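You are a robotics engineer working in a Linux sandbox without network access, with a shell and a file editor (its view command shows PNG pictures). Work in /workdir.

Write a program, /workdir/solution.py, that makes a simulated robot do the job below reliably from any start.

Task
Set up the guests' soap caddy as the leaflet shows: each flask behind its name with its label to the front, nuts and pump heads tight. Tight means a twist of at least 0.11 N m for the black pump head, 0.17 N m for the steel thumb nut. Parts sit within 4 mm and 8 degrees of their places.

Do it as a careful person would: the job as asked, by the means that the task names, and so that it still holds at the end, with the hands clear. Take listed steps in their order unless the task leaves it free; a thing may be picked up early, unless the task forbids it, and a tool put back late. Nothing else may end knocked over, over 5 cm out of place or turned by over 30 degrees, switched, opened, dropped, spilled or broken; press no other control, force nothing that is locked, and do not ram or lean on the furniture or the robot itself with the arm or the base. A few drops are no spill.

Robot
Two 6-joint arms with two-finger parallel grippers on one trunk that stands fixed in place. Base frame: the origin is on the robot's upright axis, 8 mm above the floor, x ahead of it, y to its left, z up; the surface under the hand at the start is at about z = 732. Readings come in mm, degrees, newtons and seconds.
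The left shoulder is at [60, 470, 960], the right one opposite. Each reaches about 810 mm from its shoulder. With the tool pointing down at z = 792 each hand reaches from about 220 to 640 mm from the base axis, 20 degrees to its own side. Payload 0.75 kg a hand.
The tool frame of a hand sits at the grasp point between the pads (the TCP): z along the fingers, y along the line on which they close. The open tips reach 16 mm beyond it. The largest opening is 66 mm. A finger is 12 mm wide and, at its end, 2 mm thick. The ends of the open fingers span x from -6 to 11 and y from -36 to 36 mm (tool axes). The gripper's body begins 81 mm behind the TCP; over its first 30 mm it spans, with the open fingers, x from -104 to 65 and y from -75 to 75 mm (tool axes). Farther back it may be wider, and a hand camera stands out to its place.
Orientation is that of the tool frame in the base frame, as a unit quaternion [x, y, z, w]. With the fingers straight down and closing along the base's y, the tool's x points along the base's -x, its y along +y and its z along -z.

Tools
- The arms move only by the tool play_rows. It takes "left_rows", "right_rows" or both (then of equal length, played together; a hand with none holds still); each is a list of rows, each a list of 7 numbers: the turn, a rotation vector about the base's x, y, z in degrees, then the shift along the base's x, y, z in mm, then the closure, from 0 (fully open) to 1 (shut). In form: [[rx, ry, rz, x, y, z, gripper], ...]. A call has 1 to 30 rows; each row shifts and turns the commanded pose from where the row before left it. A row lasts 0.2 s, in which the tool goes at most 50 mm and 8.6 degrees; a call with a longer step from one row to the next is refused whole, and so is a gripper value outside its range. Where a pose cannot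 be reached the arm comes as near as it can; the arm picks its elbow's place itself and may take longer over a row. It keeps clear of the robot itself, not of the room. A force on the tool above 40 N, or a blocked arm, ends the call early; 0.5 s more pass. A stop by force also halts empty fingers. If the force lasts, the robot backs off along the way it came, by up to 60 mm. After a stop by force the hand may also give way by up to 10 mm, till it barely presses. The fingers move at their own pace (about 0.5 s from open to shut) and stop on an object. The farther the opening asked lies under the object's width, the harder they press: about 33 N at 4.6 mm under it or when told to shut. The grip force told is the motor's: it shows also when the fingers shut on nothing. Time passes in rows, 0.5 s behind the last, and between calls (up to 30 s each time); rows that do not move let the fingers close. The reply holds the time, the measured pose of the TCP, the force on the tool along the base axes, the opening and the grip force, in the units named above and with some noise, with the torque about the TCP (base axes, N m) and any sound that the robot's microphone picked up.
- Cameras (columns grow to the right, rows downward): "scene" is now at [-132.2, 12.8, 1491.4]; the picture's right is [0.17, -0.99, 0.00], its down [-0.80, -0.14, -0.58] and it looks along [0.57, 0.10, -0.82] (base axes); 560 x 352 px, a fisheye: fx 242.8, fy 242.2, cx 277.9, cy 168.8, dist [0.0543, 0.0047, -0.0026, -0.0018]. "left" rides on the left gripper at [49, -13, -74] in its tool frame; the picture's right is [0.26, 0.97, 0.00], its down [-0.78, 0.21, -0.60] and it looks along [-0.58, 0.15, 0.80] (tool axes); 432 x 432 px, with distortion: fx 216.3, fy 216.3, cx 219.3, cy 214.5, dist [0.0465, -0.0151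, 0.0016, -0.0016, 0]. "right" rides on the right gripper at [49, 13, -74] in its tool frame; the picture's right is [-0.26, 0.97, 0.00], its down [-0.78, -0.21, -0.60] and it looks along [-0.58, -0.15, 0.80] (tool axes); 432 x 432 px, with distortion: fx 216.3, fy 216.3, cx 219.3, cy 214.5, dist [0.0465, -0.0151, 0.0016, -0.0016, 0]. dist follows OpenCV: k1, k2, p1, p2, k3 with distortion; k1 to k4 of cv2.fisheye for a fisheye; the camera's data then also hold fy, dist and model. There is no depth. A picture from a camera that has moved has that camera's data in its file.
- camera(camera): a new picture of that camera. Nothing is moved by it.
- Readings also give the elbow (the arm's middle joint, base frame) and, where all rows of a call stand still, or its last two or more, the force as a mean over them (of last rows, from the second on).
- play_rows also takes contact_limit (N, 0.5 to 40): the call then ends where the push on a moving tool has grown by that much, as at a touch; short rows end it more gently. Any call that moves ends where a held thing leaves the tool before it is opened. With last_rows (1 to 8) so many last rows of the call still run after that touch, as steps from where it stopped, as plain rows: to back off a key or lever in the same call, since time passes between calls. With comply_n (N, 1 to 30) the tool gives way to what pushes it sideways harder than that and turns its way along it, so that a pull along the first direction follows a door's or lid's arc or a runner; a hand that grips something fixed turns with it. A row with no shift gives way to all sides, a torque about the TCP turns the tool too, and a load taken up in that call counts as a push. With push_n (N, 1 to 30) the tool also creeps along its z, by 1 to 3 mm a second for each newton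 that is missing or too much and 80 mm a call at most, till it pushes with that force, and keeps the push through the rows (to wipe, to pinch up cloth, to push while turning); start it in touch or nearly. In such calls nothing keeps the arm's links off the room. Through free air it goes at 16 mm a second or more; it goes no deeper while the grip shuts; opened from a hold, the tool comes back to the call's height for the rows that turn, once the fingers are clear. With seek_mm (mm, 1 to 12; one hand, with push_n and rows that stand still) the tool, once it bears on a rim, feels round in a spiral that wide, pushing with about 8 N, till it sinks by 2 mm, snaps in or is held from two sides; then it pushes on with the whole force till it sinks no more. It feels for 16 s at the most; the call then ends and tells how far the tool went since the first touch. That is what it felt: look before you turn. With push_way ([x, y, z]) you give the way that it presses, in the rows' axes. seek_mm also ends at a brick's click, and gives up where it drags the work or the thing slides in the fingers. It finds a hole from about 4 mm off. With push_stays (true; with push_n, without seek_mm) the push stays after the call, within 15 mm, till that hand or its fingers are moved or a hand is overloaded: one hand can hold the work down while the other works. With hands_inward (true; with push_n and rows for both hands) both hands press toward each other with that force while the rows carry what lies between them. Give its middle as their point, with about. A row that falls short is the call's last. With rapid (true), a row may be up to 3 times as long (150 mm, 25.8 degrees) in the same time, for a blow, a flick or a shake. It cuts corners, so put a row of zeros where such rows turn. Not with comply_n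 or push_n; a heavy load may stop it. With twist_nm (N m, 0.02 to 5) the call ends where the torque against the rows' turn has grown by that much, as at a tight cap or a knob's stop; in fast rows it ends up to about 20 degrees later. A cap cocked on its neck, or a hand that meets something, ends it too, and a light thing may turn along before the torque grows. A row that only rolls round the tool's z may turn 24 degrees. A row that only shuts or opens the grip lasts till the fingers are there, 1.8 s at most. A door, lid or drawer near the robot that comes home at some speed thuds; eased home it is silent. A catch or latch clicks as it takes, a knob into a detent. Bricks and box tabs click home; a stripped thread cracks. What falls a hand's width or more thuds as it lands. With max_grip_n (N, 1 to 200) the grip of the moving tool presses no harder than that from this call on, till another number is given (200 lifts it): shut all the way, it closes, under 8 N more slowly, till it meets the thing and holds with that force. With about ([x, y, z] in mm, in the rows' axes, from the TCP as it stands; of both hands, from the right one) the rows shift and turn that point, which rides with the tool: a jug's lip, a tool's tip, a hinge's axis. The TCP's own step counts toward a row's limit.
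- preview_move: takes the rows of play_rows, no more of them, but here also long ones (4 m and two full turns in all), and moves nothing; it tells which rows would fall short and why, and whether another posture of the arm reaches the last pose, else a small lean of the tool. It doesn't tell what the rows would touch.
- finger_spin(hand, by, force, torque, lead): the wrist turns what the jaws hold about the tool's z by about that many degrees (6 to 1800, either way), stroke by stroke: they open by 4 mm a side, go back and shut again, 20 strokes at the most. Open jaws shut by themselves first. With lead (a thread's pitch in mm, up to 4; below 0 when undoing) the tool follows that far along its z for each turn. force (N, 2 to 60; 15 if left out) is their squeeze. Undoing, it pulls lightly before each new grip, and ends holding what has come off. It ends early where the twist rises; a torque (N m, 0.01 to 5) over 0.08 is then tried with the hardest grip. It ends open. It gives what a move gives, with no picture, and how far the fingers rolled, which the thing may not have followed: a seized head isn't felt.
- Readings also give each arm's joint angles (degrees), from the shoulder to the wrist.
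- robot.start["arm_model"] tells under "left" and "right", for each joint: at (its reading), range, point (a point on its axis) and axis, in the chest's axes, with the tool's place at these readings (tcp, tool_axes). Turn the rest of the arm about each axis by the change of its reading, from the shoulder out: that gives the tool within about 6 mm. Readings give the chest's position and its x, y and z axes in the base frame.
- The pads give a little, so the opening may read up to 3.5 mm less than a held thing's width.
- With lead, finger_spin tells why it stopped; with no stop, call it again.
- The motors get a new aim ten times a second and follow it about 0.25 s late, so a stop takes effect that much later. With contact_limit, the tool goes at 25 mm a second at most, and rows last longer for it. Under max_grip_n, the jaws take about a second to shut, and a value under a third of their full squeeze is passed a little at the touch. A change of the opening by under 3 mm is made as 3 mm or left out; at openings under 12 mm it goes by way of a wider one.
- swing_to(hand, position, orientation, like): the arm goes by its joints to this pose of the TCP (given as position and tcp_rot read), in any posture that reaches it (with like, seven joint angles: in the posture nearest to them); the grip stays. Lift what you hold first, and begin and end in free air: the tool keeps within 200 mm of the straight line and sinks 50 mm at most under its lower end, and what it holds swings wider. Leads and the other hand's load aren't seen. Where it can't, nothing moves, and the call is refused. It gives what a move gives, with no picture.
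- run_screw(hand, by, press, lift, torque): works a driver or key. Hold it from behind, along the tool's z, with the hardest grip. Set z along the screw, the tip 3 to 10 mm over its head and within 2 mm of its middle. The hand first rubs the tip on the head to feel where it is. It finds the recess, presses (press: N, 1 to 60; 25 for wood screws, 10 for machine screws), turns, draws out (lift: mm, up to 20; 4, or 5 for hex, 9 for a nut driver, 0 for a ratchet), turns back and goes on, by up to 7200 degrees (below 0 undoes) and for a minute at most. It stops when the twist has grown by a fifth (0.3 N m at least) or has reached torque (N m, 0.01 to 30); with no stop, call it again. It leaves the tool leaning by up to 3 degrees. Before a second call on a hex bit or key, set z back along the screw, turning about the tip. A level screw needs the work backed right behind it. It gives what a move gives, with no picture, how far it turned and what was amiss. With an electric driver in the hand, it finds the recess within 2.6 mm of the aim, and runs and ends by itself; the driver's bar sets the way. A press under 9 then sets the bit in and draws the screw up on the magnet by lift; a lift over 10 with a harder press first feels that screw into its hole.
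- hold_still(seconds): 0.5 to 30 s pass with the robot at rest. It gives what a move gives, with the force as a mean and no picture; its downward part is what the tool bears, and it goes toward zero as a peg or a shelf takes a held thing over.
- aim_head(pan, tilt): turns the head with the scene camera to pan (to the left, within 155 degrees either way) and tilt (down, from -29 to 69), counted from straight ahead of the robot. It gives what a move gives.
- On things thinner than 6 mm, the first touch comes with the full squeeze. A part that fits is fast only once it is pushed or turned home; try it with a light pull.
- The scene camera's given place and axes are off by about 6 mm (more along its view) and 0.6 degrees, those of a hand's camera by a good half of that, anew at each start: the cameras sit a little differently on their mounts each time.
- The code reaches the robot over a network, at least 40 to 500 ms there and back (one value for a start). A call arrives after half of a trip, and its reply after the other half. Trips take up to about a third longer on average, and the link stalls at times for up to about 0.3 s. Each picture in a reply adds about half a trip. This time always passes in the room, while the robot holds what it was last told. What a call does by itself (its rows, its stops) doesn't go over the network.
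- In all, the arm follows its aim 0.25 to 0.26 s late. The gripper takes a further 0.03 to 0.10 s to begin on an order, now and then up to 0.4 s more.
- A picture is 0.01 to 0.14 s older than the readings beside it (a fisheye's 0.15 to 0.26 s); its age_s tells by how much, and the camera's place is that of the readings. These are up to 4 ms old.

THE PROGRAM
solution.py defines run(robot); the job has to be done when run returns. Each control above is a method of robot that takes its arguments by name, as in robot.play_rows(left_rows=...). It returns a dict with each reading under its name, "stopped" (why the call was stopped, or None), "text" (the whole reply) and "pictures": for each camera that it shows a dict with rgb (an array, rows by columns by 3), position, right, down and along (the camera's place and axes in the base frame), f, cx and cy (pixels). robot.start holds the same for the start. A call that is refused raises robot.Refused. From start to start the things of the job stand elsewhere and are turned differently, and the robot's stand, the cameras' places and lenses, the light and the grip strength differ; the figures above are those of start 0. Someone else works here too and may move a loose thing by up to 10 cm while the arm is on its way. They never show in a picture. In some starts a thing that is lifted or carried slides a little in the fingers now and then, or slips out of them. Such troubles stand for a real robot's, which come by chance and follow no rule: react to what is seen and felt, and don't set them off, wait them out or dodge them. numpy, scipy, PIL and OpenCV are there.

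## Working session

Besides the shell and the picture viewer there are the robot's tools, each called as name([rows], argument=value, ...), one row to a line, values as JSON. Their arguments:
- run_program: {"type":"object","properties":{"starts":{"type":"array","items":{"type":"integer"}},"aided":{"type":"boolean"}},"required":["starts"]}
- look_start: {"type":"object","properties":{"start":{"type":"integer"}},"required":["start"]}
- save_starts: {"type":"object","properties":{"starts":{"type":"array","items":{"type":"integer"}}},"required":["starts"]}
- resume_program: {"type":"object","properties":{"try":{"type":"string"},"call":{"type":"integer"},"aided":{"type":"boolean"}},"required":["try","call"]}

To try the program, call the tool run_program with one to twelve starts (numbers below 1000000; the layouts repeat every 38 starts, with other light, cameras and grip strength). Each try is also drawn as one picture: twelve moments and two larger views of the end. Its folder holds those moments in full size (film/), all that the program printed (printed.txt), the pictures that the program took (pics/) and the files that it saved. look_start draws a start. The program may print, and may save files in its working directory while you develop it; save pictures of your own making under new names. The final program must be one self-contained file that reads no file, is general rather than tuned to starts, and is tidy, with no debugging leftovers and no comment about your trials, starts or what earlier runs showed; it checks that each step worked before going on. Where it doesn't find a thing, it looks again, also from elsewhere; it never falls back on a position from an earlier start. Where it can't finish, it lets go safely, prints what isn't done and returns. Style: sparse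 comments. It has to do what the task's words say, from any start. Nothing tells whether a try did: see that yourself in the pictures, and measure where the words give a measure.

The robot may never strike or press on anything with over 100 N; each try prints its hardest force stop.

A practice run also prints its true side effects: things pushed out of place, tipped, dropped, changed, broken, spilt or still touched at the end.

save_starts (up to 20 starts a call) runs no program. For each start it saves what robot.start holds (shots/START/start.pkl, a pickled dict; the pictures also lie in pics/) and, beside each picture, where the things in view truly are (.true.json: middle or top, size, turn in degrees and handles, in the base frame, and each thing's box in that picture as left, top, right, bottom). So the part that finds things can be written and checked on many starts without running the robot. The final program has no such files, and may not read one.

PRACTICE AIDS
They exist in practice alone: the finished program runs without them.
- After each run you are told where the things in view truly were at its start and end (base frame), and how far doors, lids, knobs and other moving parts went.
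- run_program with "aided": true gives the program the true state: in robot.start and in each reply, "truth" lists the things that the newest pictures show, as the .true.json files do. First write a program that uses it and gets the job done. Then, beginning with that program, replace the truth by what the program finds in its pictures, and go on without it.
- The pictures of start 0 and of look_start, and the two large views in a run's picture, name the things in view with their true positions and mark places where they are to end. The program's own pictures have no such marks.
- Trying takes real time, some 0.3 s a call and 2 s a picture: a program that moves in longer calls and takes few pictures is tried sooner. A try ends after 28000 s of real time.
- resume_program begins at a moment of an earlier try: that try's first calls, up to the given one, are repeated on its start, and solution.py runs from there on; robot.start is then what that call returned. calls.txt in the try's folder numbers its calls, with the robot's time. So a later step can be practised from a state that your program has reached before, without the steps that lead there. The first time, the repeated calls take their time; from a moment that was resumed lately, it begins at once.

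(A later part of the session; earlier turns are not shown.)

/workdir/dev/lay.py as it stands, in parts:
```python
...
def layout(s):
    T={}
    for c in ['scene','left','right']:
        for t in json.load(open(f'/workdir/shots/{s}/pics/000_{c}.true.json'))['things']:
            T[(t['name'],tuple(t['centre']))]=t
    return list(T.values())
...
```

```bash
cd /workdir; cat src/50_arms.py src/70_skills.py
```

```text
# ---------------------------------------------------------------- moving an arm

class Setback(Exception):
    """A step did not work and has to be tried anew."""


def lead_for(hand, joints, way):
    """How far each joint's command has to lead it, against friction and weight, to move it this way."""
    frames = arm_frames(hand, joints)
    load = (frames[4][:2, 3] + frames[6][:2, 3]) / 2
    friction = vec(0.14, 0.0025 * norm(load - frames[0][:2, 3]), 0.0013 * norm(load - frames[2][:2, 3]), 0.12, 0.22, 0.12)
    return friction * (np.sign(way) - vec(0, 1.1, 1, 0, 0, 0))


class Arm:
    def __init__(self, rig, hand):
        self.rig, self.world, self.hand = rig, rig.world, hand
        self.lead, self.closure = lead_for(hand, self.joints, 0), 0.0

    @property
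    def tool(self):
        return self.world.pose(self.hand)

    @property
    def opening(self):
        return self.rig.readings[self.hand + "_grip_width"]

    @property
    def joints(self):
        return joints_for(self.hand, self.world.reading[self.hand])

    def play(self, steps, **options):
        rows = [[*map(float, step), self.closure] for step in steps]
        for first in range(0, len(rows), 30):
            reply = self.rig.call("play_rows", **{self.hand + "_rows": rows[first:first + 30]}, **options)
            if reply["stopped"]:
                self.lead = np.zeros(6)
                return reply["stopped"]
        return None

    def open_to(self, opening, **options):
        self.closure = float(np.clip(1 - opening / FULL_OPENING, 0, 1))
        self.play(np.zeros((3, 6)), **options)

    def drive(self, targets, pace=30.0, care=0.9, touching=False, **options):
        """Moves through joint angles, leading each joint by its friction. Tells why it stopped early."""
        joints, lead, steps = self.joints, self.lead, []
        command = arm_frames(self.hand, joints + lead)[-1]
        for target in targets:
            if target[2] < min(JOINT_LOW[2] - 12, joints[2]):
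                raise Setback(f"the {self.hand} hand cannot reach so far")
            change = wrap(target - joints)
            lead = lead + (lead_for(self.hand, target, change) - lead) * care * (np.abs(change) > 0.02)
            joints = joints + change
            previous, command = command, arm_frames(self.hand, joints + lead)[-1]
            step = step_between(previous, command)
            count = int(max(norm(step[3:]) / pace, norm(step[:3]) / min(8, pace / 2))) + 1
            steps += [step / count] * count
        stopped = self.play(steps + [np.zeros(6)] * 2, **options)
        if not stopped:
            short = wrap(joints - self.joints)
            self.lead = lead + short
            if not touching:
                moved = ((change - short) * np.sign(change) > 0.05) & (np.abs(change) > 0.02)
                low, high, moving = (lead_for(self.hand, joints, way) for way in (-1, 1, change))
                self.lead = np.where(moved, moving, np.clip(self.lead, low, high))
        return stopped

    def follow(self, path, **options):
        return self.drive([self.world.joints_at(self.hand, tool) for tool in path], **options)

    def trim(self, point, steps, **options):
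        """Fine, level moves of a point in the tool's frame, by the joints that have little friction."""
        weights, joints = vec(0.5, 0.5, 2, 3, 3, 0.1), self.joints
        gain = np.linalg.solve(twists(apply(self.tool, point)), joint_twists(arm_frames(self.hand, joints)))
        solver = np.linalg.pinv(gain * vec(1, 0, 0, 1, 1, 1) * weights[:, None], 1e-4) * weights
        return self.drive([joints + solver @ step for step in steps], **options)

    def wiggle(self, point, radius, yaw):
        angles = np.arange(1, 25) * 30 * RAD
        sizes = np.minimum(np.minimum(angles, angles[-1] - angles) / 3, 1)
        steps = [k * vec(0, 0, yaw * np.sin(1.5 * a), radius * np.cos(a), radius * np.sin(a), 0) for k, a in zip(sizes, angles)]
        return self.trim(point, steps, touching=True)

    def relax(self):
        """Stops pressing."""
        joints = self.joints
        lead = np.clip(self.lead, lead_for(self.hand, joints, -1), lead_for(self.hand, joints, 1))
        lead = (lead + lead_for(self.hand, joints, 0)) / 2
        step, self.lead = step_between(*[arm_frames(self.hand, joints + k)[-1] for k in (self.lead, lead)]), lead
        self.play([step / 3] * 3)

    def settle(self, goal, point=(0, 0, 0), within=0.5, tries=8):
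        """Brings a point of the tool's frame over its place at the goal."""
        for _ in range(tries):
            miss, turned = apply(goal, point) - apply(self.tool, point), step_between(self.tool, goal)[:3]
            if norm(miss) > 3 or norm(turned[:2]) > 1.2:
                stopped = self.follow([goal], care=0.8)
            elif norm(miss[:2]) > within or abs(turned[2]) > within:
                stopped = self.trim(point, [np.r_[turned, miss]], care=0.7)
            else:
                return True
            if stopped:
                break
        return False


GOOD_FIT = 0.38


class Rig:
    """The robot, its latest readings and what is known of the world."""

    def __init__(self, robot):
        self.robot, self.world, self.readings, self.white = robot, World(), {}, {}
        self.note(robot.start)
        self.arms = {hand: Arm(self, hand) for hand in HANDS}

    def note(self, reply):
        if "left_position" in reply:
            self.readings = reply
            for hand in HANDS:
                turned = Rotation.from_quat(reply[hand + "_tcp_rot"]).as_rotvec(degrees=True)
                self.world.read(hand, shift(reply[hand + "_position"]) @ turn(turned))
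        return reply

    def call(self, control, **arguments):
        return self.note(getattr(self.robot, control)(**arguments))

    def bodies(self, camera, first=None):
        names = sorted(self.world.things(), key=lambda name: name != first)
        bodies = [(SHAPES[name], self.world.pose(name)) for name in names] + [(PLATFORM, np.eye(4))]
        for hand, arm in self.arms.items():
            if hand != camera:
                frames = arm_frames(hand, joints_for(hand, arm.tool))
                bodies += finger_bodies(arm.tool, arm.opening) + [(HAND, arm.tool), (LINK, frames[1]), (LINK, frames[2])]
        return bodies

    def picture(self, camera):
        world, name = self.world, camera + " camera"
        picture = Picture(camera, self.call("camera", camera=camera)["pictures"][camera], self.white.get(camera))
        if camera in HANDS:
            world.read(camera, picture.pose @ inverse(CAMERA_MOUNT[camera]))
            picture.pose = world.pose(name)
            picture.cover(finger_bodies(world.pose(camera), self.arms[camera].opening), 3)
        else:
            world.place(name, picture.pose, (0.6, 0.6, 0.6, 5, 5, 8))
        return picture

    def gauge_camera(self, hand):
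        """Finds a hand camera's place on its mount from the fingers in its picture."""
        world, name = self.world, hand + " camera"
        picture = Picture(hand, self.call("camera", camera=hand)["pictures"][hand])
        picture.pose, tool = world.pose(name), world.pose(hand)
        match = Match(picture, finger_bodies(tool, self.arms[hand].opening), tool, world.doubt(hand, name, tool), 2)
        if match.score > 0.3:
            world.correct(world.relative_gain(hand, name, tool), match.information, match.evidence)
        return match.score > 0.3

    def match(self, picture, name):
        camera, pose = picture.camera + " camera", self.world.pose(name)
        picture.pose = self.world.pose(camera)
        return Match(picture, self.bodies(picture.camera, name), pose, self.world.doubt(name, camera, pose))

    def accept(self, picture, name, match):
        camera = picture.camera + " camera"
        gain = self.world.relative_gain(name, camera, self.world.pose(name))
        self.world.correct(gain, match.information, match.evidence)
        picture.pose = self.world.pose(camera)

    def fit(self, picture, name):
        """Corrects a thing's pose by the picture, allowing for a slip or a nudge if it fits badly."""
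        world, match = self.world, self.match(picture, name)
        if match.length > 20 and match.score < 0.6 and world.parent[name] in ("table", "rest", *HANDS):
            covariance = world.covariance.copy()
            if world.parent[name] in HANDS:
                world.loosen(name, (3, 9, 3, 5, 0.3, 6), world.pose(world.parent[name]) @ shift(PAD))
            else:
                world.loosen(name, (0, 0, 4, 7, 7, 0))
            second = self.match(picture, name)
            if second.score > max(match.score + 0.15, 0.45) and second.length > 0.7 * match.length:
                match = second
            else:
                world.covariance = covariance
        if match.score > GOOD_FIT and match.length > 20:
            self.accept(picture, name, match)
        return match

    def look(self, camera, names):
        picture = self.picture(camera)
        return picture, {name: self.fit(picture, name) for name in names}
# ---------------------------------------------------------------- handling the parts

def park_pose(hand):
    return shift(270, 410 * SIDE[hand], 1090) @ DOWNWARD


def other(hand):
    return HANDS[hand == "left"]


class Worker(Rig):
    def __init__(self, robot):
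        super().__init__(robot)
        self.grips, self.turned = {}, {}

    def load(self, hand):
        return next(iter(self.world.children(hand)), None)

    def held(self, name):
        """The grip in which a part is held now, if any."""
        hand = self.world.parent.get(name)
        return self.grips[hand]._replace(tool=inverse(self.world.local[name])) if hand in HANDS else None

    def travel(self, hand, goal):
        world, arm, partner, load = self.world, self.arms[hand], self.arms[other(hand)], self.load(hand)
        if norm(step_between(arm.tool, goal)) < 12:
            return
        room = Room(world, [load], [arm_points(partner.hand, partner.tool, partner.opening)])
        bulk = Bulk(arm.opening, apply(world.local[load], CORNERS[load]) if load else None)
        way = route(world, room, bulk, hand, goal)
        if way is None:
            raise Setback(f"no clear way for the {hand} hand")
        stopped = arm.drive(way, pace=25 if load else 35)
        if stopped:
            raise Setback(stopped)

    def park(self, *hands):
        for hand in hands:
            if norm(step_between(self.arms[hand].tool, park_pose(hand))) > 40:
                self.travel(hand, park_pose(hand))

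    def watch(self, hand, name, points):
        """Brings a free hand's camera to where it sees most of the points. Tells whether it could."""
        world, partner, middle, views = self.world, self.arms[other(hand)], np.mean(points, axis=0), []
        room = Room(world, more=[arm_points(partner.hand, raised(partner.tool, k), FULL_OPENING) for k in (0, -50)])
        bulk, bodies = bulk_for(FULL_OPENING), self.bodies(hand, name)[1:]
        for turned, lean, distance in itertools.product(range(-60, 61, 20), (0, 20, 35, 50, 62), (130, 170, 220, 280)):
            bearing = heading(middle - SHOULDER[hand]) + turned
            tool = shift(middle) @ spin(bearing) @ turn(0, -lean, 0) @ DOWNWARD @ shift(0.2 * distance - 32, 0, -distance)
            cost = world.strain(hand, tool)
            if cost < BLOCKED and room.gaps(bulk, tool).min() > 30:
                eye = apply(tool, CAMERA_MOUNT[hand][:3, 3])
                hidden = cast(bodies, eye, unit(points - eye))[0] < norm(points - eye, axis=1) - 10
                views.append((cost + 4 * hidden.mean() + distance / 120 + abs(lean - 45) / 50 + abs(turned) / 200, tool))
        if views:
            self.arms[hand].open_to(FULL_OPENING)
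            self.travel(hand, ranked(views)[0][1])
        return bool(views)

    def see(self, camera, name, *others):
        """Takes a picture and fits the thing. Tells whether it is where it was thought; None if it is out of view."""
        world = self.world
        marks = ["plate" if self.turned else "caddy", "stand"]
        match = self.look(camera, [k for k in dict.fromkeys((*marks, *others)) if k in world.local and k != name] + [name])[1][name]
        return match.score > GOOD_FIT if match.length > 20 else None

    def close_on(self, name, grip):
        arm = self.arms[grip.hand]
        arm.settle(self.world.pose(name) @ grip.tool, PAD, within=0.9, tries=5)
        arm.open_to(0)
        self.grips[grip.hand] = grip
        if abs(arm.opening - grip.handling.width) > 4:
            raise Setback(f"the grip missed the {name}")

    def grasp(self, name, grip, stages=(APPROACH - 10, 20, 0)):
        """Closes in on a part along the fingers, with a look before each stage."""
        world, arm = self.world, self.arms[grip.hand]
        arm.open_to(grip.handling.opening)
        self.travel(grip.hand, backed(world.pose(name) @ grip.tool, APPROACH))
        for distance in stages:
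            world.loosen(name, (0, 0, 0.5, 1, 1, 0))
            if not self.see(grip.hand, name):
                raise Setback(f"the {name} is not where it was")
            arm.settle(backed(world.pose(name) @ grip.tool, distance), PAD, within=2, tries=3)
        if distance:
            arm.follow([backed(world.pose(name) @ grip.tool, distance * k / 3) for k in (2, 1, 0)], pace=10)
        self.close_on(name, grip)

    def withdraw(self, hand):
        """Opens the jaws and draws them back along the fingers, or upward where there is more room."""
        arm, opening, room = self.arms[hand], self.grips[hand].handling.opening, Room(self.world)
        arm.open_to(opening)
        ways = [[within_reach(hand, away(arm.tool, APPROACH * k / 4)) for k in (1, 2, 3, 4)] for away in (backed, raised)]
        along, upward = (sum(room.crowding(bulk_for(opening), tool) for tool in way) for way in ways)
        arm.follow(ways[int(upward + 1 < along)], pace=15)

    def pick(self, name, grip):
        world, arm, holder = self.world, self.arms[grip.hand], self.world.parent[name]
        self.grasp(name, grip)
        miss = apply(inverse(arm.tool) @ world.pose(name) @ grip.tool, PAD) - PAD
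        world.place(name, shift(miss * vec(1, 0, 1)) @ inverse(grip.tool), np.zeros(6), grip.hand)
        world.loosen(name, (1.5, 2, 1.5, 1, 0.3, 1.5), arm.tool @ shift(PAD))
        start, lift = arm.tool, lift_from(holder, name)
        if holder in FLASKS:
            self.swing(name, grip.hand, -3, -9, touching=True, pace=3)
            self.trace("pulled", name, holder, np.eye(4)); self.rel()
        arm.follow([raised(start, lift * k / 6) for k in range(1, 7)], pace=12)
        if not self.see(grip.hand, name):
            raise Setback(f"the {name} did not come along")

    def put(self, name, hand, holder, local):
        world, arm, handling = self.world, self.arms[hand], HANDLING[kind(name)]
        entry = handling.entry if holder in ("caddy", *FLASKS) else 0

        def goal(height):
            return raised(world.pose(holder) @ local @ inverse(world.local[name]), height)

        def above():
            return world.pose(name, holder)[2, 3] - local[2, 3]

        self.travel(hand, goal(lift_from(holder, name)))
        rim = apply(world.pose(holder) @ local, CORNERS[name] * vec(1, 1, 0) + UP * (entry + 4))
        cameras = [hand] + [other(hand)] * bool(entry and name not in PUMPS and self.watch(other(hand), name, rim))
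        around = [k for k in world.children("caddy") if k != "dish"] + ["caddy"] if entry else []
        for height in [handling.lift - 8, 22] if name in PUMPS else [entry + 12, entry + 6, entry + 6] if entry else [10]:
            world.loosen(name, (0.2, 0.7, 0.2, 0.4, 0.05, 0.6), arm.tool @ shift(PAD))
            if not any([self.see(camera, name, *around) for camera in cameras]):
                raise Setback(f"the {name} is not in the hand as it was")
            if above() > height + 30:
                arm.follow([goal(k) for k in np.linspace(above(), height, 7)[1:]], pace=15)
            arm.settle(goal(height), world.local[name][:3, 3], within=0.45 if height == entry + 6 else 1)
        for radius in (0, 1.5, 3):
            if radius:
                arm.wiggle(world.local[name][:3, 3], radius, radius * 40 / CORNERS[name][-1, 0] * (kind(name) not in THREADS))
            arm.follow([raised(arm.tool, max(entry - 10, -4) - above())], pace=3, touching=True)
            self.trace("lowered", name, holder, local)
            if above() < max(entry - 5, 2):
                break
        else:
            raise Setback(f"the {name} does not go into its place")
        if above() > 0.5:
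            arm.follow([goal(-4)], pace=6, touching=True)
            self.trace("down", name, holder, local)

    def leave_on(self, holder, name):
        self.world.attach(name, holder)
        self.world.loosen(name, (1, 1, 1.5, 1.5, 1.5, 1.5))
        if holder != "table":
            self.world.loosen(holder, (0, 0, 0.3, 0.7, 0.7, 0))

    def let_go(self, name, holder):
        hand = self.world.parent[name]
        self.arms[hand].relax()
        self.leave_on(holder, name)
        self.withdraw(hand)

    def bring(self, name, seats):
        """Sets a part into one of its seats, changing grips on the way if need be, and keeps hold of it."""
        for _ in range(4):
            move = Planner(self.world, name, self.held(name)).best(seats)
            if not move.grip:
                raise Setback(f"no grip takes the {name} to its place")
            self.planned(name, move)
            self.park(other(move.grip.hand))
            if not self.held(name):
                self.pick(name, move.grip)
            self.put(name, move.grip.hand, move.holder, move.local)
            if move.final:
                return
            self.let_go(name, move.holder)
            self.see(move.grip.hand, name)
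        raise Setback(f"the {name} does not get to its place")

    def swing(self, name, hand, angle, sink=0.0, **options):
        """Turns a hand clockwise about a part's axis. Gives how far it went and why it stopped."""
        arm, axis = self.arms[hand], self.world.pose(name)[:3, 3]
        start = arm.tool
        path = [shift(axis - UP * sink * share) @ spin(-angle * share) @ shift(-axis) @ start
                for share in np.linspace(0, 1, int(abs(angle) / 7.6) + 2)[1:]]
        stopped = arm.follow(path, **options)
        return wrap(yaw_of(start @ inverse(arm.tool)) - angle / 2) + angle / 2, stopped

    def stroke(self, name, grip, angle, firmly):
        """Turns a gripped part along its thread. Tells whether its twist stopped the hand."""
        world, thread = self.world, THREADS[kind(name)]
        turned, stopped = self.swing(name, grip.hand, angle, 0.5 + thread.pitch * angle / 360, touching=True,
                                     pace=5 if firmly else 30, twist_nm=thread.firm if firmly else thread.snug)
        self.turned[name] += turned
        self.stroked(name, grip, angle, firmly, turned, stopped)
        if name in PUMPS:
            world.local[name] = world.local[name] @ shift(0, 0, -thread.pitch * turned / 360) @ spin(-turned * (not firmly))
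            world.loosen(name, (0.2, 0.2, 9 if stopped or firmly else 3, 0.7, 0.7, 0.2))
        else:
            world.local[name][2, 3] = thread.start - thread.pitch * min(self.turned[name], thread.angle) / 360
        world.loosen("caddy", (0, 0, 0.2, 0.5, 0.5, 0))
        if stopped and "torque" not in stopped:
            raise Setback(stopped)
        return bool(stopped)

    def screw(self, name, grip=None):
        """Runs a part down its thread and tightens it. It may be in a grip already."""
        world, thread = self.world, THREADS[kind(name)]
        options = [option for option in ways_to_hold(name) if 0 <= option[1].lean < 55]
        angle = best_stroke(world, name, [(0, grip)])[1] if grip else 0
        snug, firm, tries = False, 0, 0
        for count in range(80):
            if angle > 5:
                stopped = self.stroke(name, grip, min(angle, 28) if snug else angle, snug)
                seated = self.turned[name] > 0.9 * thread.angle
                firm, tries = firm + (snug and stopped), tries + snug
                snug = stopped and seated
            if firm == 2 or tries == 4 or self.turned[name] > 1.35 * thread.angle:
                break
            before = grip
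            grip, angle = best_stroke(world, name, [(cost + 0.7 * bool(before and before.hand != k.hand), k) for cost, k in options])
            if angle < 10:
                raise Setback(f"no grip turns the {name}")
            if name in NUTS and before and before[:3] == grip[:3]:
                self.turn_back(name, grip, angle, count % 3 == 0 or snug)
                continue
            if before:
                self.withdraw(before.hand)
            self.park(other(grip.hand))
            self.grasp(name, grip, [APPROACH])
        self.withdraw(grip.hand)
        if firm < 2 and tries < 4:
            raise Setback(f"the {name} does not get tight")

    def turn_back(self, name, grip, angle, look):
        """Opens the jaws and takes them round a nut to where their stroke starts."""
        world, arm = self.world, self.arms[grip.hand]
        arm.open_to(grip.handling.opening)
        gone = wrap(yaw_of(world.pose(name) @ grip.tool @ inverse(arm.tool)) - angle / 2) + angle / 2
        arm.follow([world.pose(name) @ spin(-k) @ grip.tool for k in np.linspace(gone, 0, int(abs(gone) / 7.6) + 2)[1:]])
        if look and self.see(grip.hand, "plate", name) is False:
            raise Setback("the plate is not where it was")
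        self.close_on(name, grip)
```

```bash
cd /workdir; cat dev/core.py dev/harness.py dev/show.py dev/p.sh; echo ------; cat solution.py; echo -----; cat runs/021_start34/solution.py; cat dev/t_plan.py dev/t_pp.py
```

```text
import glob,sys,os
os.environ.setdefault('OPENBLAS_NUM_THREADS','1')
sys.path.insert(0,'/workdir/dev')
import pickle,time,json
from lib0 import loadshots,scatter,watchdog,extra
for _f in sorted(glob.glob('/workdir/src/*.py')):
    exec(compile(open(_f).read(),_f,'exec'))
np.set_printoptions(suppress=True,linewidth=200,precision=1)
cv2.setNumThreads(1)
def rundir(k): return sorted(glob.glob(f'/workdir/runs/{k}*'))[-1]
def draw(pic,marks=(),size=(432,432),roi=None,gam=0.6,text=''):
    im=(255*(pic.rgb[...,::-1]/255.)**gam).astype(np.uint8).copy()
    m=(pic.free<.5); im[m,0]=np.minimum(im[m,0].astype(int)+25,255)
    H,W=im.shape[:2]; x0,y0,x1,y1=0,0,W,H
    if roi is not None:
        lo,hi=roi.min(0),roi.max(0); c=(lo+hi)/2; asp=size[0]/size[1]; w=min(max(hi[0]-lo[0]+16,(hi[1]-lo[1]+16)*asp),W,H*asp); h=w/asp
        x0=int(np.clip(c[0]-w/2,0,W-w)); y0=int(np.clip(c[1]-h/2,0,H-h)); x1=x0+int(w); y1=y0+int(h)
    sc=np.array(size)/[x1-x0,y1-y0]
    im=cv2.resize(im[y0:y1,x0:x1],size,interpolation=cv2.INTER_CUBIC)
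    for px,good in marks:
        for p,g in zip(px,good):
            q=((p-[x0,y0]+.5)*sc-.5)
            cv2.circle(im,(int(q[0]*8),int(q[1]*8)),8 if sc[0]>2.2 else 3,(0,255,0) if g>.3 else (0,0,255),-1,cv2.LINE_AA,3)
    if not pic.fisheye: im=im[::-1,::-1].copy()
    for i,t in enumerate(text.split('\n')):
        cv2.putText(im,t,(3,14+15*i),0,.45,(0,0,0),3); cv2.putText(im,t,(3,14+15*i),0,.45,(0,255,255),1)
    return im
def montage(ims,nc,fn='/workdir/pics/m.png'):
    ims=list(ims)
    while len(ims)%nc: ims.append(ims[0]*0)
    cv2.imwrite(fn,np.vstack([np.hstack(ims[i:i+nc]) for i in range(0,len(ims),nc)]))
KIND={'black bottle caddy':'caddy','steel drip dish':'dish','silver lock plate':'plate','grey plate rest':'rest','grey drying stand':'stand','teal shampoo flask':'teal flask','pink conditioner flask':'pink flask','orange shower gel flask':'orange flask','steel thumb nut':'nut','black pump head':'pump'}
def tpose(t):
    p=shift(*t['centre'])@spin(t['yaw'])
    return p@shift(0,7,25) if 'pump' in t['name'] else p@shift(0,0,-t['size'][2]/2)
def true_poses(T):
    out={}; n={'nut':list(NUTS),'pump':list(PUMPS)}
    for t in T:
        k=KIND.get(t['name'])
        if k: out[n[k].pop(0) if k in n else k]=tpose(t)
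    return out
from core import *
import core
class DevRig(Worker):
    n=0; calls=0; truth=None
    def call(self,control,**k):
        r=super().call(control,**k); self.calls+=1; self.last=r
        if r.get('truth'): self.truth=r['truth']
        if control!='camera' and (r['stopped'] and 'torque grew' not in r['stopped'] or extra(r)): print('   [%d]'%self.calls,control,r['stopped'],extra(r))
        return r
    def look(self,camera,names,tag=''):
        t0=time.process_time(); pic,M=super().look(camera,names); w=self.world; out=[]
        for k,m in M.items():
            if not m.length and k!=names[-1]: continue
            s=f'{k[:6]} {m.score:.2f}/{m.length:.0f}/{m.surprise:.1f}'
            c=[tpose(t) for t in self.truth or [] if KIND.get(t['name'],'?') in k]
            if c and k in('caddy',names[-1]):
                e=min((step_between(p,w.pose(k)) for p in c),key=lambda e:norm(e[3:])); s+=f' e{e[2:]}'
            out.append(s)
        print(f'#{self.n} [{self.calls}] {camera} {tag}',' | '.join(out))
        pickle.dump(dict(n=self.n,tag=tag,hand=camera,pic=self.last['pictures'][camera],pose=pic.pose,free=pic.free>.5,truth=self.truth,poses={k:w.pose(k) for k in w.local},
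            marks=[(m.outline.pixels,m.agreement) for m in M.values() if m.length]),open('shots.pkl','ab'))
        self.n+=1
        return pic,M
    def st(self,h,tag=''):
        r=self.readings; print(f'  [{self.calls}]',tag,'t',r['time'],h,self.world.pose(h)[:3,3],'F',r[h+'_wrist_force'],'T',r[h+'_torque'],'w',r[h+'_grip_width'],r[h+'_grip_force'])
    def seed(self,start):
        from lay import layout
        w=self.world; P=true_poses(layout(start%38)); z=P['caddy'][2,3]; w.local['table']=shift(0,0,z)
        for k,p in P.items(): w.place(k,shift(0,0,-z)@p,(.05,.05,2,4,4,.1),'table')
    def refind(self,name):
        w=self.world; self.call('camera',camera='scene')
        c=[tpose(t) for t in self.truth if KIND.get(t['name'],'?') in name]
        c=[p for p in c if all(norm(p[:3,3]-w.pose(k)[:3,3])>12 for k in w.things() if k!=name)]
        if not c: print('lost',name); return False
        w.place(name,inverse(w.pose('table'))@c[0],(.05,.05,2,4,4,1),'table'); print('refound',name,c[0][:3,3]); return True
    def trace(self,tag,name,holder,local):
        w=self.world; h=w.parent[name]; r=self.readings
        print(f'  [{self.calls}] {tag} {name}',step_between(local,w.pose(name,holder)),*([r[h+'_wrist_force'],r[h+'_grip_width']] if h in HANDS else []))
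    def checkpoint(self):
        self.call('hold_still',seconds=.5)
        pickle.dump((self.world.__dict__,{h:(a.lead,a.closure) for h,a in self.arms.items()},{k:v for k,v in self.__dict__.items() if k not in('robot','world','arms','readings','last')}),open(f'state_{self.calls}.pkl','wb')); print('CHECKPOINT',self.calls,self.readings['time'])
    def restore(self,run,call):
        W,A,D=pickle.load(open(rundir(run)+f'/state_{call}.pkl','rb')); self.world.__dict__.update(W); self.__dict__.update(D); self.n=0
        for h,(l,c) in A.items(): self.arms[h].lead,self.arms[h].closure=l,c
    def rel(self):
        self.call('camera',camera='scene'); T=self.truth; C=[tpose(t) for t in T if 'caddy' in t['name'] and 'bottle' in t['name']]
        for t in T if C else []:
            p=apply(inverse(C[0]),t['centre'])
            if abs(p[0])<130 and abs(p[1])<60 and 'bottle' not in t['name']: print('    TRUE',t['name'],p,round(wrap(t['yaw']-yaw_of(C[0]))),t['tilt'])
    def planned(self,name,m):
        g=m.grip; print(f'== [{self.calls}] {name} {g.hand} lean {g.lean} w{g.handling.width} to {m.holder} cost {m.cost:.1f}',m.local[:3,3],round(yaw_of(m.local)),m.final)
    def stroked(self,name,g,angle,firmly,turned,stopped):
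        r=self.readings; h=g.hand; w=self.world
        print(f'  [{self.calls}] stroke {name} {h[0]}{g.lean} w{r[h+"_grip_width"]} {"FIRM"*bool(firmly)} {turned:.0f}/{angle:.0f} sum {self.turned[name]:.0f} {"STOP"*bool(stopped)} Tz {r[h+"_torque"][2]} F',r[h+'_wrist_force'],'pad',apply(inverse(w.pose(name))@w.pose(h),PAD))
from core import *
S=loadshots(rundir(sys.argv[1])+'/shots.pkl'); idx=eval(sys.argv[2]); sz=int(sys.argv[3]) if len(sys.argv)>3 else 432; nc=int(sys.argv[4]) if len(sys.argv)>4 else 4; opt=sys.argv[5] if len(sys.argv)>5 else ''
ims=[]
for i in idx:
    if i>=len(S): break
    s=S[i]; p=Picture(s['hand'],s['pic']); p.free=s['free']*1.
    roi=np.concatenate([m[0] for m in s['marks']]) if 'z' in opt and s['marks'] else np.array([[130,110],[310,290]]) if 'c' in opt else None
    ims.append(draw(p,[] if 'n' in opt else s['marks'],(sz,sz),roi,text=f"{s['n']} {s['tag']}"))
montage(ims,nc); print(len(S))
#!/bin/bash
# p.sh RUN [grep-pattern]
cat $(ls -d /workdir/runs/$1* | tail -1)/printed.txt | sed -E 's/ e\[[^]]*\]//g; s/\| stand [^|]*//; s/\.0([],])/\1/g; s/  +/ /g' | grep -E "${2:-.}" | cut -c1-${3:-170}
------
import sys; sys.path.insert(0,'/workdir/dev')
from harness import *
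def run(robot):
    watchdog(2400)
    rig=DevRig(robot); w=rig.world; rig.restore('029',297)
    L=[(n,'caddy',[shift(x,ROW,143)@spin(y) for y in range(0,360,30)]) for n,x in zip(NUTS,POSTS)]+[(n,f,[shift(0,0,134)]) for n,f in zip(PUMPS,FLASKS)]
    for n,h,locs in L:
        if n==NUTS[0]: g=rig.grips['right']._replace(tool=w.pose('right',n))
        else:
            if n==PUMPS[0]:
                rig.bring(n,[Move(0,None,FLASKS[2],locs[0]@spin(y),True) for y in(0,20,-20)]); rig.let_go(n,FLASKS[2]); rig.see('right',n); rig.checkpoint()
            rig.bring(n,[Move(0,None,h,l,True) for l in locs]); g=rig.held(n); rig.leave_on(h,n); rig.turned[n]=0; rig.park(other(g.hand)); rig.checkpoint()
        rig.screw(n,g)
        for k in HANDS: rig.see(k,n)
        rig.trace('left',n,h,locs[0]); rig.park(*HANDS); rig.rel(); rig.checkpoint()
-----
import sys; sys.path.insert(0,'/workdir/dev')
from harness import *
def run(robot):
    watchdog(900)
    rig=DevRig(robot); w=rig.world; rig.seed(34)
    for h in HANDS: rig.arms[h].follow([park_pose(h)]); rig.gauge_camera(h)
    rig.call('aim_head',pan=0,tilt=50); rig.look('scene',['caddy',*FLASKS])
    for h in HANDS:
        for p,y in(((380,300,1060),0),((360,130,1040),-50)):
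            rig.travel(h,shift(p[0],p[1]*SIDE[h],p[2])@spin(y*SIDE[h])@DOWNWARD); rig.look(h,['caddy','stand','plate','dish',*FLASKS])
        rig.park(h)
    rig.checkpoint()
    for name,locs in [('dish',[shift(0,-31.1,8)@spin(y) for y in(0,180)])]+[(f,[shift(x,ROW,8)]) for f,x in zip(FLASKS,SLOTS)][::-1]+[('plate',[shift(0,ROW,POST_TOP)@spin(y) for y in(0,180)])]:
        C=w.pose('caddy'); c,g,place=Planner(w,name).direct(lambda g:[C@l for l in locs]); print('==',name,c,g.hand,g.lean)
        rig.pick(name,g); print('held',step_between(inverse(g.tool),w.local[name]),rig.arms[g.hand].opening)
        rig.put(name,g.hand,'caddy',inverse(C)@place); rig.let_go(name,g.hand,'caddy')
        for h in HANDS: rig.see(h,name)
        rig.trace('left',name,'caddy',inverse(C)@place)
        rig.park(other(g.hand),g.hand); rig.rel(); rig.checkpoint()
from core import *
from lay import layout
def mkworld(s):
    w=World(); P=true_poses([t for t in layout(s) if not t['tilt']]); z=P['caddy'][2,3]; w.local['table']=shift(0,0,z)
    for k,p in P.items(): w.place(k,shift(0,0,-z)@p,(.05,.05,2,4,4,.1),'table')
    return w
if __name__=='__main__':
  for s in eval(sys.argv[1]):
    w=mkworld(s); C=w.pose('caddy'); out=[]; t0=time.time()
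    def go(name,locs,tag):
        if name not in w.local: return
        pl=Planner(w,name); places=lambda g:[C@l for l in locs]
        c,g,_=pl.direct(places); t=''
        if c>6:
            stops=free_spots(w,name) if name!='plate' else [(0,w.pose('rest')@shift(0,y,14)) for y in(-16,16)]
            c2,g2,_=pl.by_way_of(stops,places)
            if c2+3<c: c,g,t=c2,g2,'*'
        out.append(f'{tag}{t}:{g.hand[0]}{g.lean}/{c:.0f}' if g else f'{tag}:NONE{len(pl.first)}'); w.place(name,locs[0],np.ones(6),'caddy')
    go('dish',[shift(0,-31.1,8)@spin(y) for y in(0,180)],'D')
    for f,x in list(zip(FLASKS,SLOTS))[::-1]: go(f,[shift(x,ROW,8)],f[0])
    go('plate',[shift(0,ROW,POST_TOP)@spin(y) for y in(0,180)],'PL')
    for n,x,z in [(NUTS[0],-112,137),(NUTS[1],112,137),(PUMPS[1],0,138),(PUMPS[0],-62,138),(PUMPS[2],62,138)]:
        S=plan_strokes(w,n,apply(C,(x,ROW,z))); 
        out.append(f'{kind(n)[0]}{x}:'+','.join(f'{k.hand[0]}{k.lean}/{k.first-k.last:.0f}' for h in HANDS for k in [k for k in S if k.hand==h][:1])); w.place(n,shift(x,ROW,z),np.ones(6),'caddy')
    print(s,' '.join(out),f'{time.time()-t0:.0f}s',flush=True)
from t_plan import *
for s in eval(sys.argv[1]):
    w=mkworld(s); C=w.pose('caddy'); out=[]; t0=time.time()
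    def go(n,seats,tag):
        t=tag+':'
        for i in range(4):
            m=Planner(w,n).best(seats); g=m.grip
            if not g: t+='NONE'; break
            t+=f'{g.hand[0]}{g.lean}{"T"*(g.handling.width==21)}/{m.cost:.0f}'
            if m.final: break
            t+='>'+m.holder[:2]+'>'; w.place(n,m.local,np.ones(6),m.holder)
        out.append(t); w.place(n,seats[0].local,np.ones(6),seats[0].holder)
    if 'stand' not in w.local: w.place('stand',w.local[PUMPS[1]]@shift(0,0,-114),np.ones(6),'table')
    P=sorted([p for p in PUMPS if p in w.local],key=lambda p:-w.pose(p)[1,3])
    for p in P: w.attach(p,'stand')
    L=[('dish','caddy',[shift(0,-31.1,10)@spin(y) for y in(0,180)])]+[(f,'caddy',[shift(x,ROW,10)]) for f,x in zip(FLASKS,SLOTS)][::-1]+[('plate','caddy',[shift(0,ROW,POST_TOP)@spin(y) for y in(0,180)])]
    L+=[(n,'caddy',[shift(x,ROW,143)@spin(y) for y in range(0,360,30)]) for n,x in zip(NUTS,POSTS)]+[(n,f,[shift(0,0,134)]) for n,f in zip(P,FLASKS[::1 if C[1,0]<0 else -1])]
    for n,h,locs in L:
        if n in w.local: go(n,[Move(0,None,h,l,True) for l in locs],kind(n)[:2])
    print(s,' '.join(k for k in out if '>' in k or 'NONE' in k or int(k.split('/')[-1])>2),f'{time.time()-t0:.0f}s',flush=True)
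```

View /workdir/start0/pics/000_scene.png

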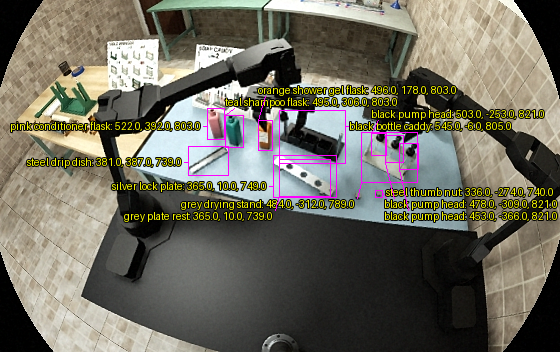

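```bash
cd /workdir; cat dev/lay.py; sed -n 1,103p dev/lib0.py; python3 dev/show.py 021 "[0,1,2,3,4]" 432 3 n
```

```text
import json,pickle,numpy as np,cv2
def layout(s):
    T={}
    for c in ['scene','left','right']:
        for t in json.load(open(f'/workdir/shots/{s}/pics/000_{c}.true.json'))['things']:
            T[(t['name'],tuple(t['centre']))]=t
    return list(T.values())
if __name__=='__main__':
    print(layout(0)[0]); print(set(t['name'] for s in range(38) for t in layout(s)))
    ims=[]
    k=.25
    f=lambda x,y:(int((600-y)*k),int((800-x)*k))
    for s in range(38):
        im=np.full((200,300,3),255,np.uint8)
        for sg in(-1,1): cv2.circle(im,f(60,470*sg),int(592*k),(200,200,200))
        cv2.line(im,f(145,600),f(145,-600),(100,100,100))
        for t in layout(s):
            n=t['name']; c=t['centre']; a=np.radians(t['yaw']); R=np.array([[np.cos(a),-np.sin(a)],[np.sin(a),np.cos(a)]])
            P=np.array([[-1,-1],[1,-1],[1,1],[-1,1]])*np.array(t['size'][:2])/2@R.T+c[:2]
            col=(160,160,0) if 'teal' in n else (200,100,255) if 'pink' in n else (0,140,255) if 'orange' in n else (0,0,0) if 'black' in n else (255,0,0) if 'steel' in n else (0,160,0)
            cv2.polylines(im,[np.array([f(*p) for p in P])],True,col)
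            if 'flask' in n or 'bottle' in n: cv2.line(im,f(*P[0]),f(*P[1]),(0,0,255),1)
            if 'bottle' in n:
                for x in(-112,-62,0,62,112): cv2.circle(im,f(*(R@[x,25]+c[:2])),2,(0,0,0),-1)
        cv2.putText(im,str(s),(3,14),0,.5,(0,0,255)); cv2.rectangle(im,(0,0),(299,199),(0,0,0)); ims.append(im)
    ims+=[ims[0]*0]*4
    cv2.imwrite('/workdir/pics/lay.png',np.vstack([np.hstack(ims[i:i+6]) for i in range(0,42,6)]))
import numpy as np, pickle, time
from scipy.spatial.transform import Rotation as Rot
np.set_printoptions(suppress=True,linewidth=200,precision=2)
DOWN=np.diag([-1.,1,-1])
def Rz(a): return Rot.from_euler('z',a,degrees=True).as_matrix()
def Ry(a): return Rot.from_euler('y',a,degrees=True).as_matrix()
def Rx(a): return Rot.from_euler('x',a,degrees=True).as_matrix()
def rv(R): return Rot.from_matrix(R).as_rotvec(degrees=True)
def Rv(v): return Rot.from_rotvec(v,degrees=True).as_matrix()
def A(*x): return np.array(x,float)
SH={'left':A(60,470,960),'right':A(60,-470,960)}
CAM={'left':A(49,-13,-74),'right':A(49,13,-74)}
def ik(h,p,R):
    sg=1 if h=='right' else -1
    w=p-R[:,2]*199.7-SH[h]; d=np.linalg.norm(w)
    if d>603: return None
    az=np.degrees(np.arctan2(w[1],w[0])); el=np.degrees(np.arctan2(np.hypot(w[0],w[1]),w[2]))
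    a=np.degrees(np.arccos((305.9**2+d*d-300**2)/(2*305.9*d))); b=np.degrees(np.arccos((300**2+d*d-305.9**2)/(600*d)))
    q2=el-a-11.3; q4=el+b-q2
    M=(Rz(az)@Ry(q2+q4)).T@R
    q5,q6,q7=Rot.from_matrix(M).as_euler('ZYZ',degrees=True)
    return A(sg*az,q2,0,q4,sg*q5,q6,sg*q7)
def okq(q): return q is not None and -104<q[1]<70 and q[5]<125 and abs(q[6])<173 and abs(q[4])<173
class Bot:
    def __init__(s,robot):
        s.robot=robot; s.r=robot.start; s.g={'left':0,'right':0}; s.shots=[]; s.truth={}; s.note(robot.start)
    def note(s,r):
        if 'left_position' in r: s.r=r
        if 'truth' in r:
            T=r['truth']
            s.lasttruth=T
    def pose(s,h): return np.array(s.r[h+'_position']),Rot.from_quat(s.r[h+'_tcp_rot']).as_matrix()
    def call(s,name,**k):
        r=getattr(s.robot,name)(**k); s.note(r); return r
    def rows(s,h,rows,**k):
        return s.call('play_rows',**{h+'_rows':[[float(x) for x in r] for r in rows]},**k)
    def rel(s,h,d,w=(0,0,0),step=30,**k):
        d=np.array(d,float); w=np.array(w,float)
        n=int(max(np.linalg.norm(d)/step,np.linalg.norm(w)/8))+1
        rows=[[*(w/n),*(d/n),s.g[h]]]*n
        for i in range(0,n,30):
            r=s.rows(h,rows[i:i+30],**k)
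            if r['stopped']: print('STOP',r['stopped']); break
        return r
    def move(s,h,p,R,it=1,**k):
        for i in range(it):
            p0,R0=s.pose(h)
            r=s.rel(h,np.array(p)-p0,rv(R@R0.T),**k)
        return r
    def grip(s,h,g,**k):
        s.g[h]=g
        return s.rows(h,[[0]*6+[g]]*2,**k)
    def st(s,h,tag=''):
        r=s.r; p,R=s.pose(h)
        print(tag,'t',r['time'],h,p,rv(R@DOWN.T),'F',r[h+'_wrist_force'],'T',r[h+'_torque'],'w',r[h+'_grip_width'],r[h+'_grip_force'],r['stopped'],extra(r))
    def snap(s,h,tag=''):
        r=s.call('camera',camera=h)
        s.shots.append(dict(tag=tag,hand=h,pic=r['pictures'][h],r={k:v for k,v in s.r.items() if k not in('pictures',)},truth=r.get('truth')))
        pickle.dump(s.shots[-1],open('shots.pkl','ab'))
        return s.shots[-1]
    def viewpose(s,h,target,dist,yaw,tilt):
        R=Rz(yaw)@Ry(-tilt)@DOWN
        d=A(-0.3,0.08 if h=='left' else -0.08,0.95)
        return np.array(target)-R@(d*dist+CAM[h]),R
    def view(s,h,target,dist,yaw,tilt,tag='',zmin=0):
        p,R=s.viewpose(h,target,dist,yaw,tilt)
        if not okq(ik(h,p,R)) or p[2]<zmin: print('skip',tag,p,ik(h,p,R)); return
        s.move(h,p,R); return s.snap(h,tag)
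STD=('stops so far','stopped','time','left_','right_','chest','head pan','left joints','right joints')
def extra(r): return [l for l in r['text'].split('\n') if not l.startswith(STD)]
def loadshots(path):
    out=[]
    with open(path,'rb') as f:
        while True:
            try: out.append(pickle.load(f))
            except EOFError: return out
def fk(h,q,jac=False):
    sg=1 if h=='right' else -1
    R1=Rz(sg*q[0]); R2=R1@Ry(q[1]+11.3); e=SH[h]+R2[:,2]*305.9
    R3=R1@Ry(q[1]+q[3]); w=e+R3[:,2]*300
    R4=R3@Rz(sg*q[4]); R5=R4@Ry(q[5]); R=R5@Rz(sg*q[6]); p=w+R[:,2]*199.7
    if not jac: return p,R
    ax=[sg*A(0,0,1),R1[:,1],R1[:,1],sg*R3[:,2],R4[:,1],sg*R[:,2]]; o=[SH[h],SH[h],e,w,w,w]
    return np.array([np.r_[np.cross(a,p-b),a] for a,b in zip(ax,o)]).T
def scatter(panels,fn,nc=3,W=420,H=300):
    import cv2
    ims=[]
    for title,series in panels:
        im=np.full((H,W,3),255,np.uint8); X=np.concatenate([s[0] for s in series]); Y=np.concatenate([s[1] for s in series])
        x0,x1,y0,y1=X.min(),X.max()+1e-9,Y.min(),Y.max()+1e-9
        f=lambda x,y:(int(10+(x-x0)/(x1-x0)*(W-20)),int(H-10-(y-y0)/(y1-y0)*(H-40)))
        cv2.line(im,f(x0,0),f(x1,0),(200,200,200)); cv2.line(im,f(0,y0),f(0,y1),(200,200,200))
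        for s,c in zip(series,[(255,0,0),(0,0,255),(0,150,0),(0,150,200),(200,0,200),(0,0,0)]*3):
            for x,y in zip(s[0],s[1]): cv2.circle(im,f(x,y),2,c,-1)
        cv2.putText(im,f'{title} x[{x0:.2f},{x1:.2f}] y[{y0:.2f},{y1:.2f}]',(3,14),0,.45,(0,0,0),1); cv2.rectangle(im,(0,0),(W-1,H-1),(0,0,0)); ims.append(im)
    while len(ims)%nc: ims.append(ims[0]*0)
    cv2.imwrite(fn,np.vstack([np.hstack(ims[i:i+nc]) for i in range(0,len(ims),nc)]))
def watchdog(seconds):
    import threading,os,sys,traceback
    main=threading.current_thread().ident
    def bark():
        print('WATCHDOG'); traceback.print_stack(sys._current_frames()[main],file=sys.stdout); sys.stdout.flush(); os._exit(3)
    t=threading.Timer(seconds,bark); t.daemon=True; t.start()
65
```

View /workdir/pics/m.png

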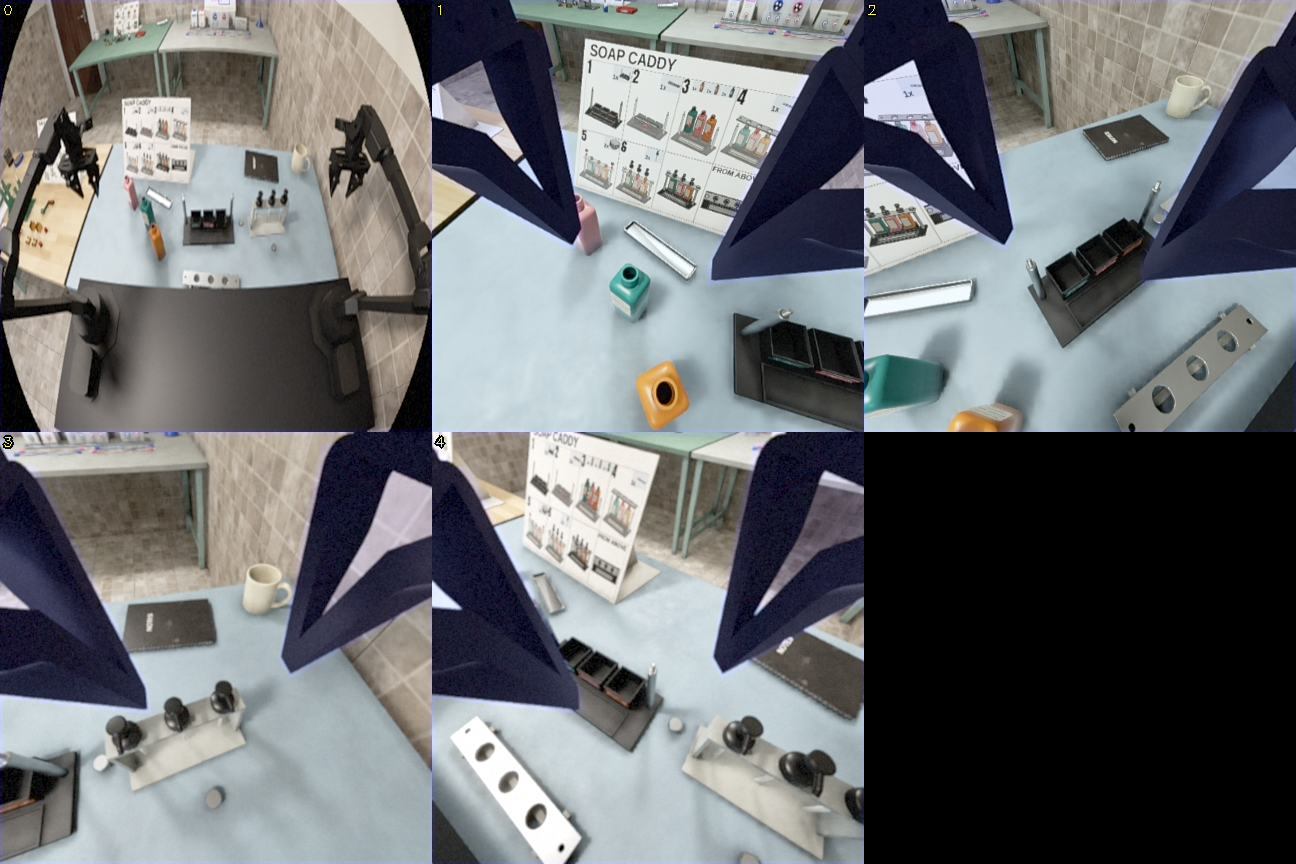

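```bash
cd /workdir; cat > dev/t_rng.py <<'E'
from core import *
from lay import layout
R={}
for s in range(38):
    for t in layout(s): R.setdefault(t['name'],[]).append((*t['centre'],t['yaw'],t['tilt'],*t['size']))
for k,v in R.items():
    v=np.array(v); print(k,len(v),'x',v[:,0].min(),v[:,0].max(),'y',v[:,1].min(),v[:,1].max(),'yaw',np.percentile(v[:,3],[0,10,50,90,100]),'size',np.median(v[:,5:],0))
E
python3 dev/t_rng.py; python3 dev/lay.py >/dev/null
```

```text
black bottle caddy 38 x 388.0 545.0 y -138.0 149.0 yaw [-124.  -115.3  -89.   -64.4   93. ] size [252. 110. 146.]
steel drip dish 38 x 233.0 592.0 y 21.0 597.0 yaw [-160.  -116.7  -31.5  144.2  176. ] size [170.  36.  14.]
teal shampoo flask 38 x 356.0 648.0 y 90.0 428.0 yaw [-143.  -122.6  -90.5  142.6  173. ] size [ 45.  45. 142.]
pink conditioner flask 38 x 298.0 668.0 y 184.0 542.0 yaw [-168.  -120.2  -26.   137.3  165. ] size [ 45.  45. 142.]
orange shower gel flask 38 x 331.0 632.0 y 78.0 332.0 yaw [-174.  -110.6  -70.5   84.   163. ] size [ 45.  45. 142.]
silver lock plate 38 x 217.0 382.0 y -131.0 153.0 yaw [-122.  -103.3  -82.   -72.1  -68. ] size [248.  42.   6.]
steel thumb nut 73 x 232.0 482.0 y -434.0 -8.0 yaw [-160. -129.  -73.   28.  162.] size [24. 24. 16.]
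black pump head 114 x 320.0 670.0 y -495.0 -36.0 yaw [-178.  -115.   -92.5  -64.   114. ] size [ 32.  46. 146.]
grey drying stand 37 x 360.0 650.0 y -433.0 -98.0 yaw [-135.  -115.   -93.   -72.2  -57. ] size [190.  80. 114.]
grey plate rest 38 x 217.0 382.0 y -131.0 153.0 yaw [-122.  -103.3  -82.   -72.1  -68. ] size [190.  52.  14.]
soap caddy leaflet 8 x 552.0 739.0 y 52.0 456.0 yaw [-112.  -103.6  -90.5  -81.8  -79. ] size [420. 193. 265.]
red rubber buffer 2 x 456.0 482.0 y 899.0 963.0 yaw [-103.  -102.5 -100.5  -98.5  -98. ] size [21. 21. 19.]
notebook 1 x 690.0 690.0 y -451.0 -451.0 yaw [-19. -19. -19. -19. -19.] size [155. 210.  13.]
```

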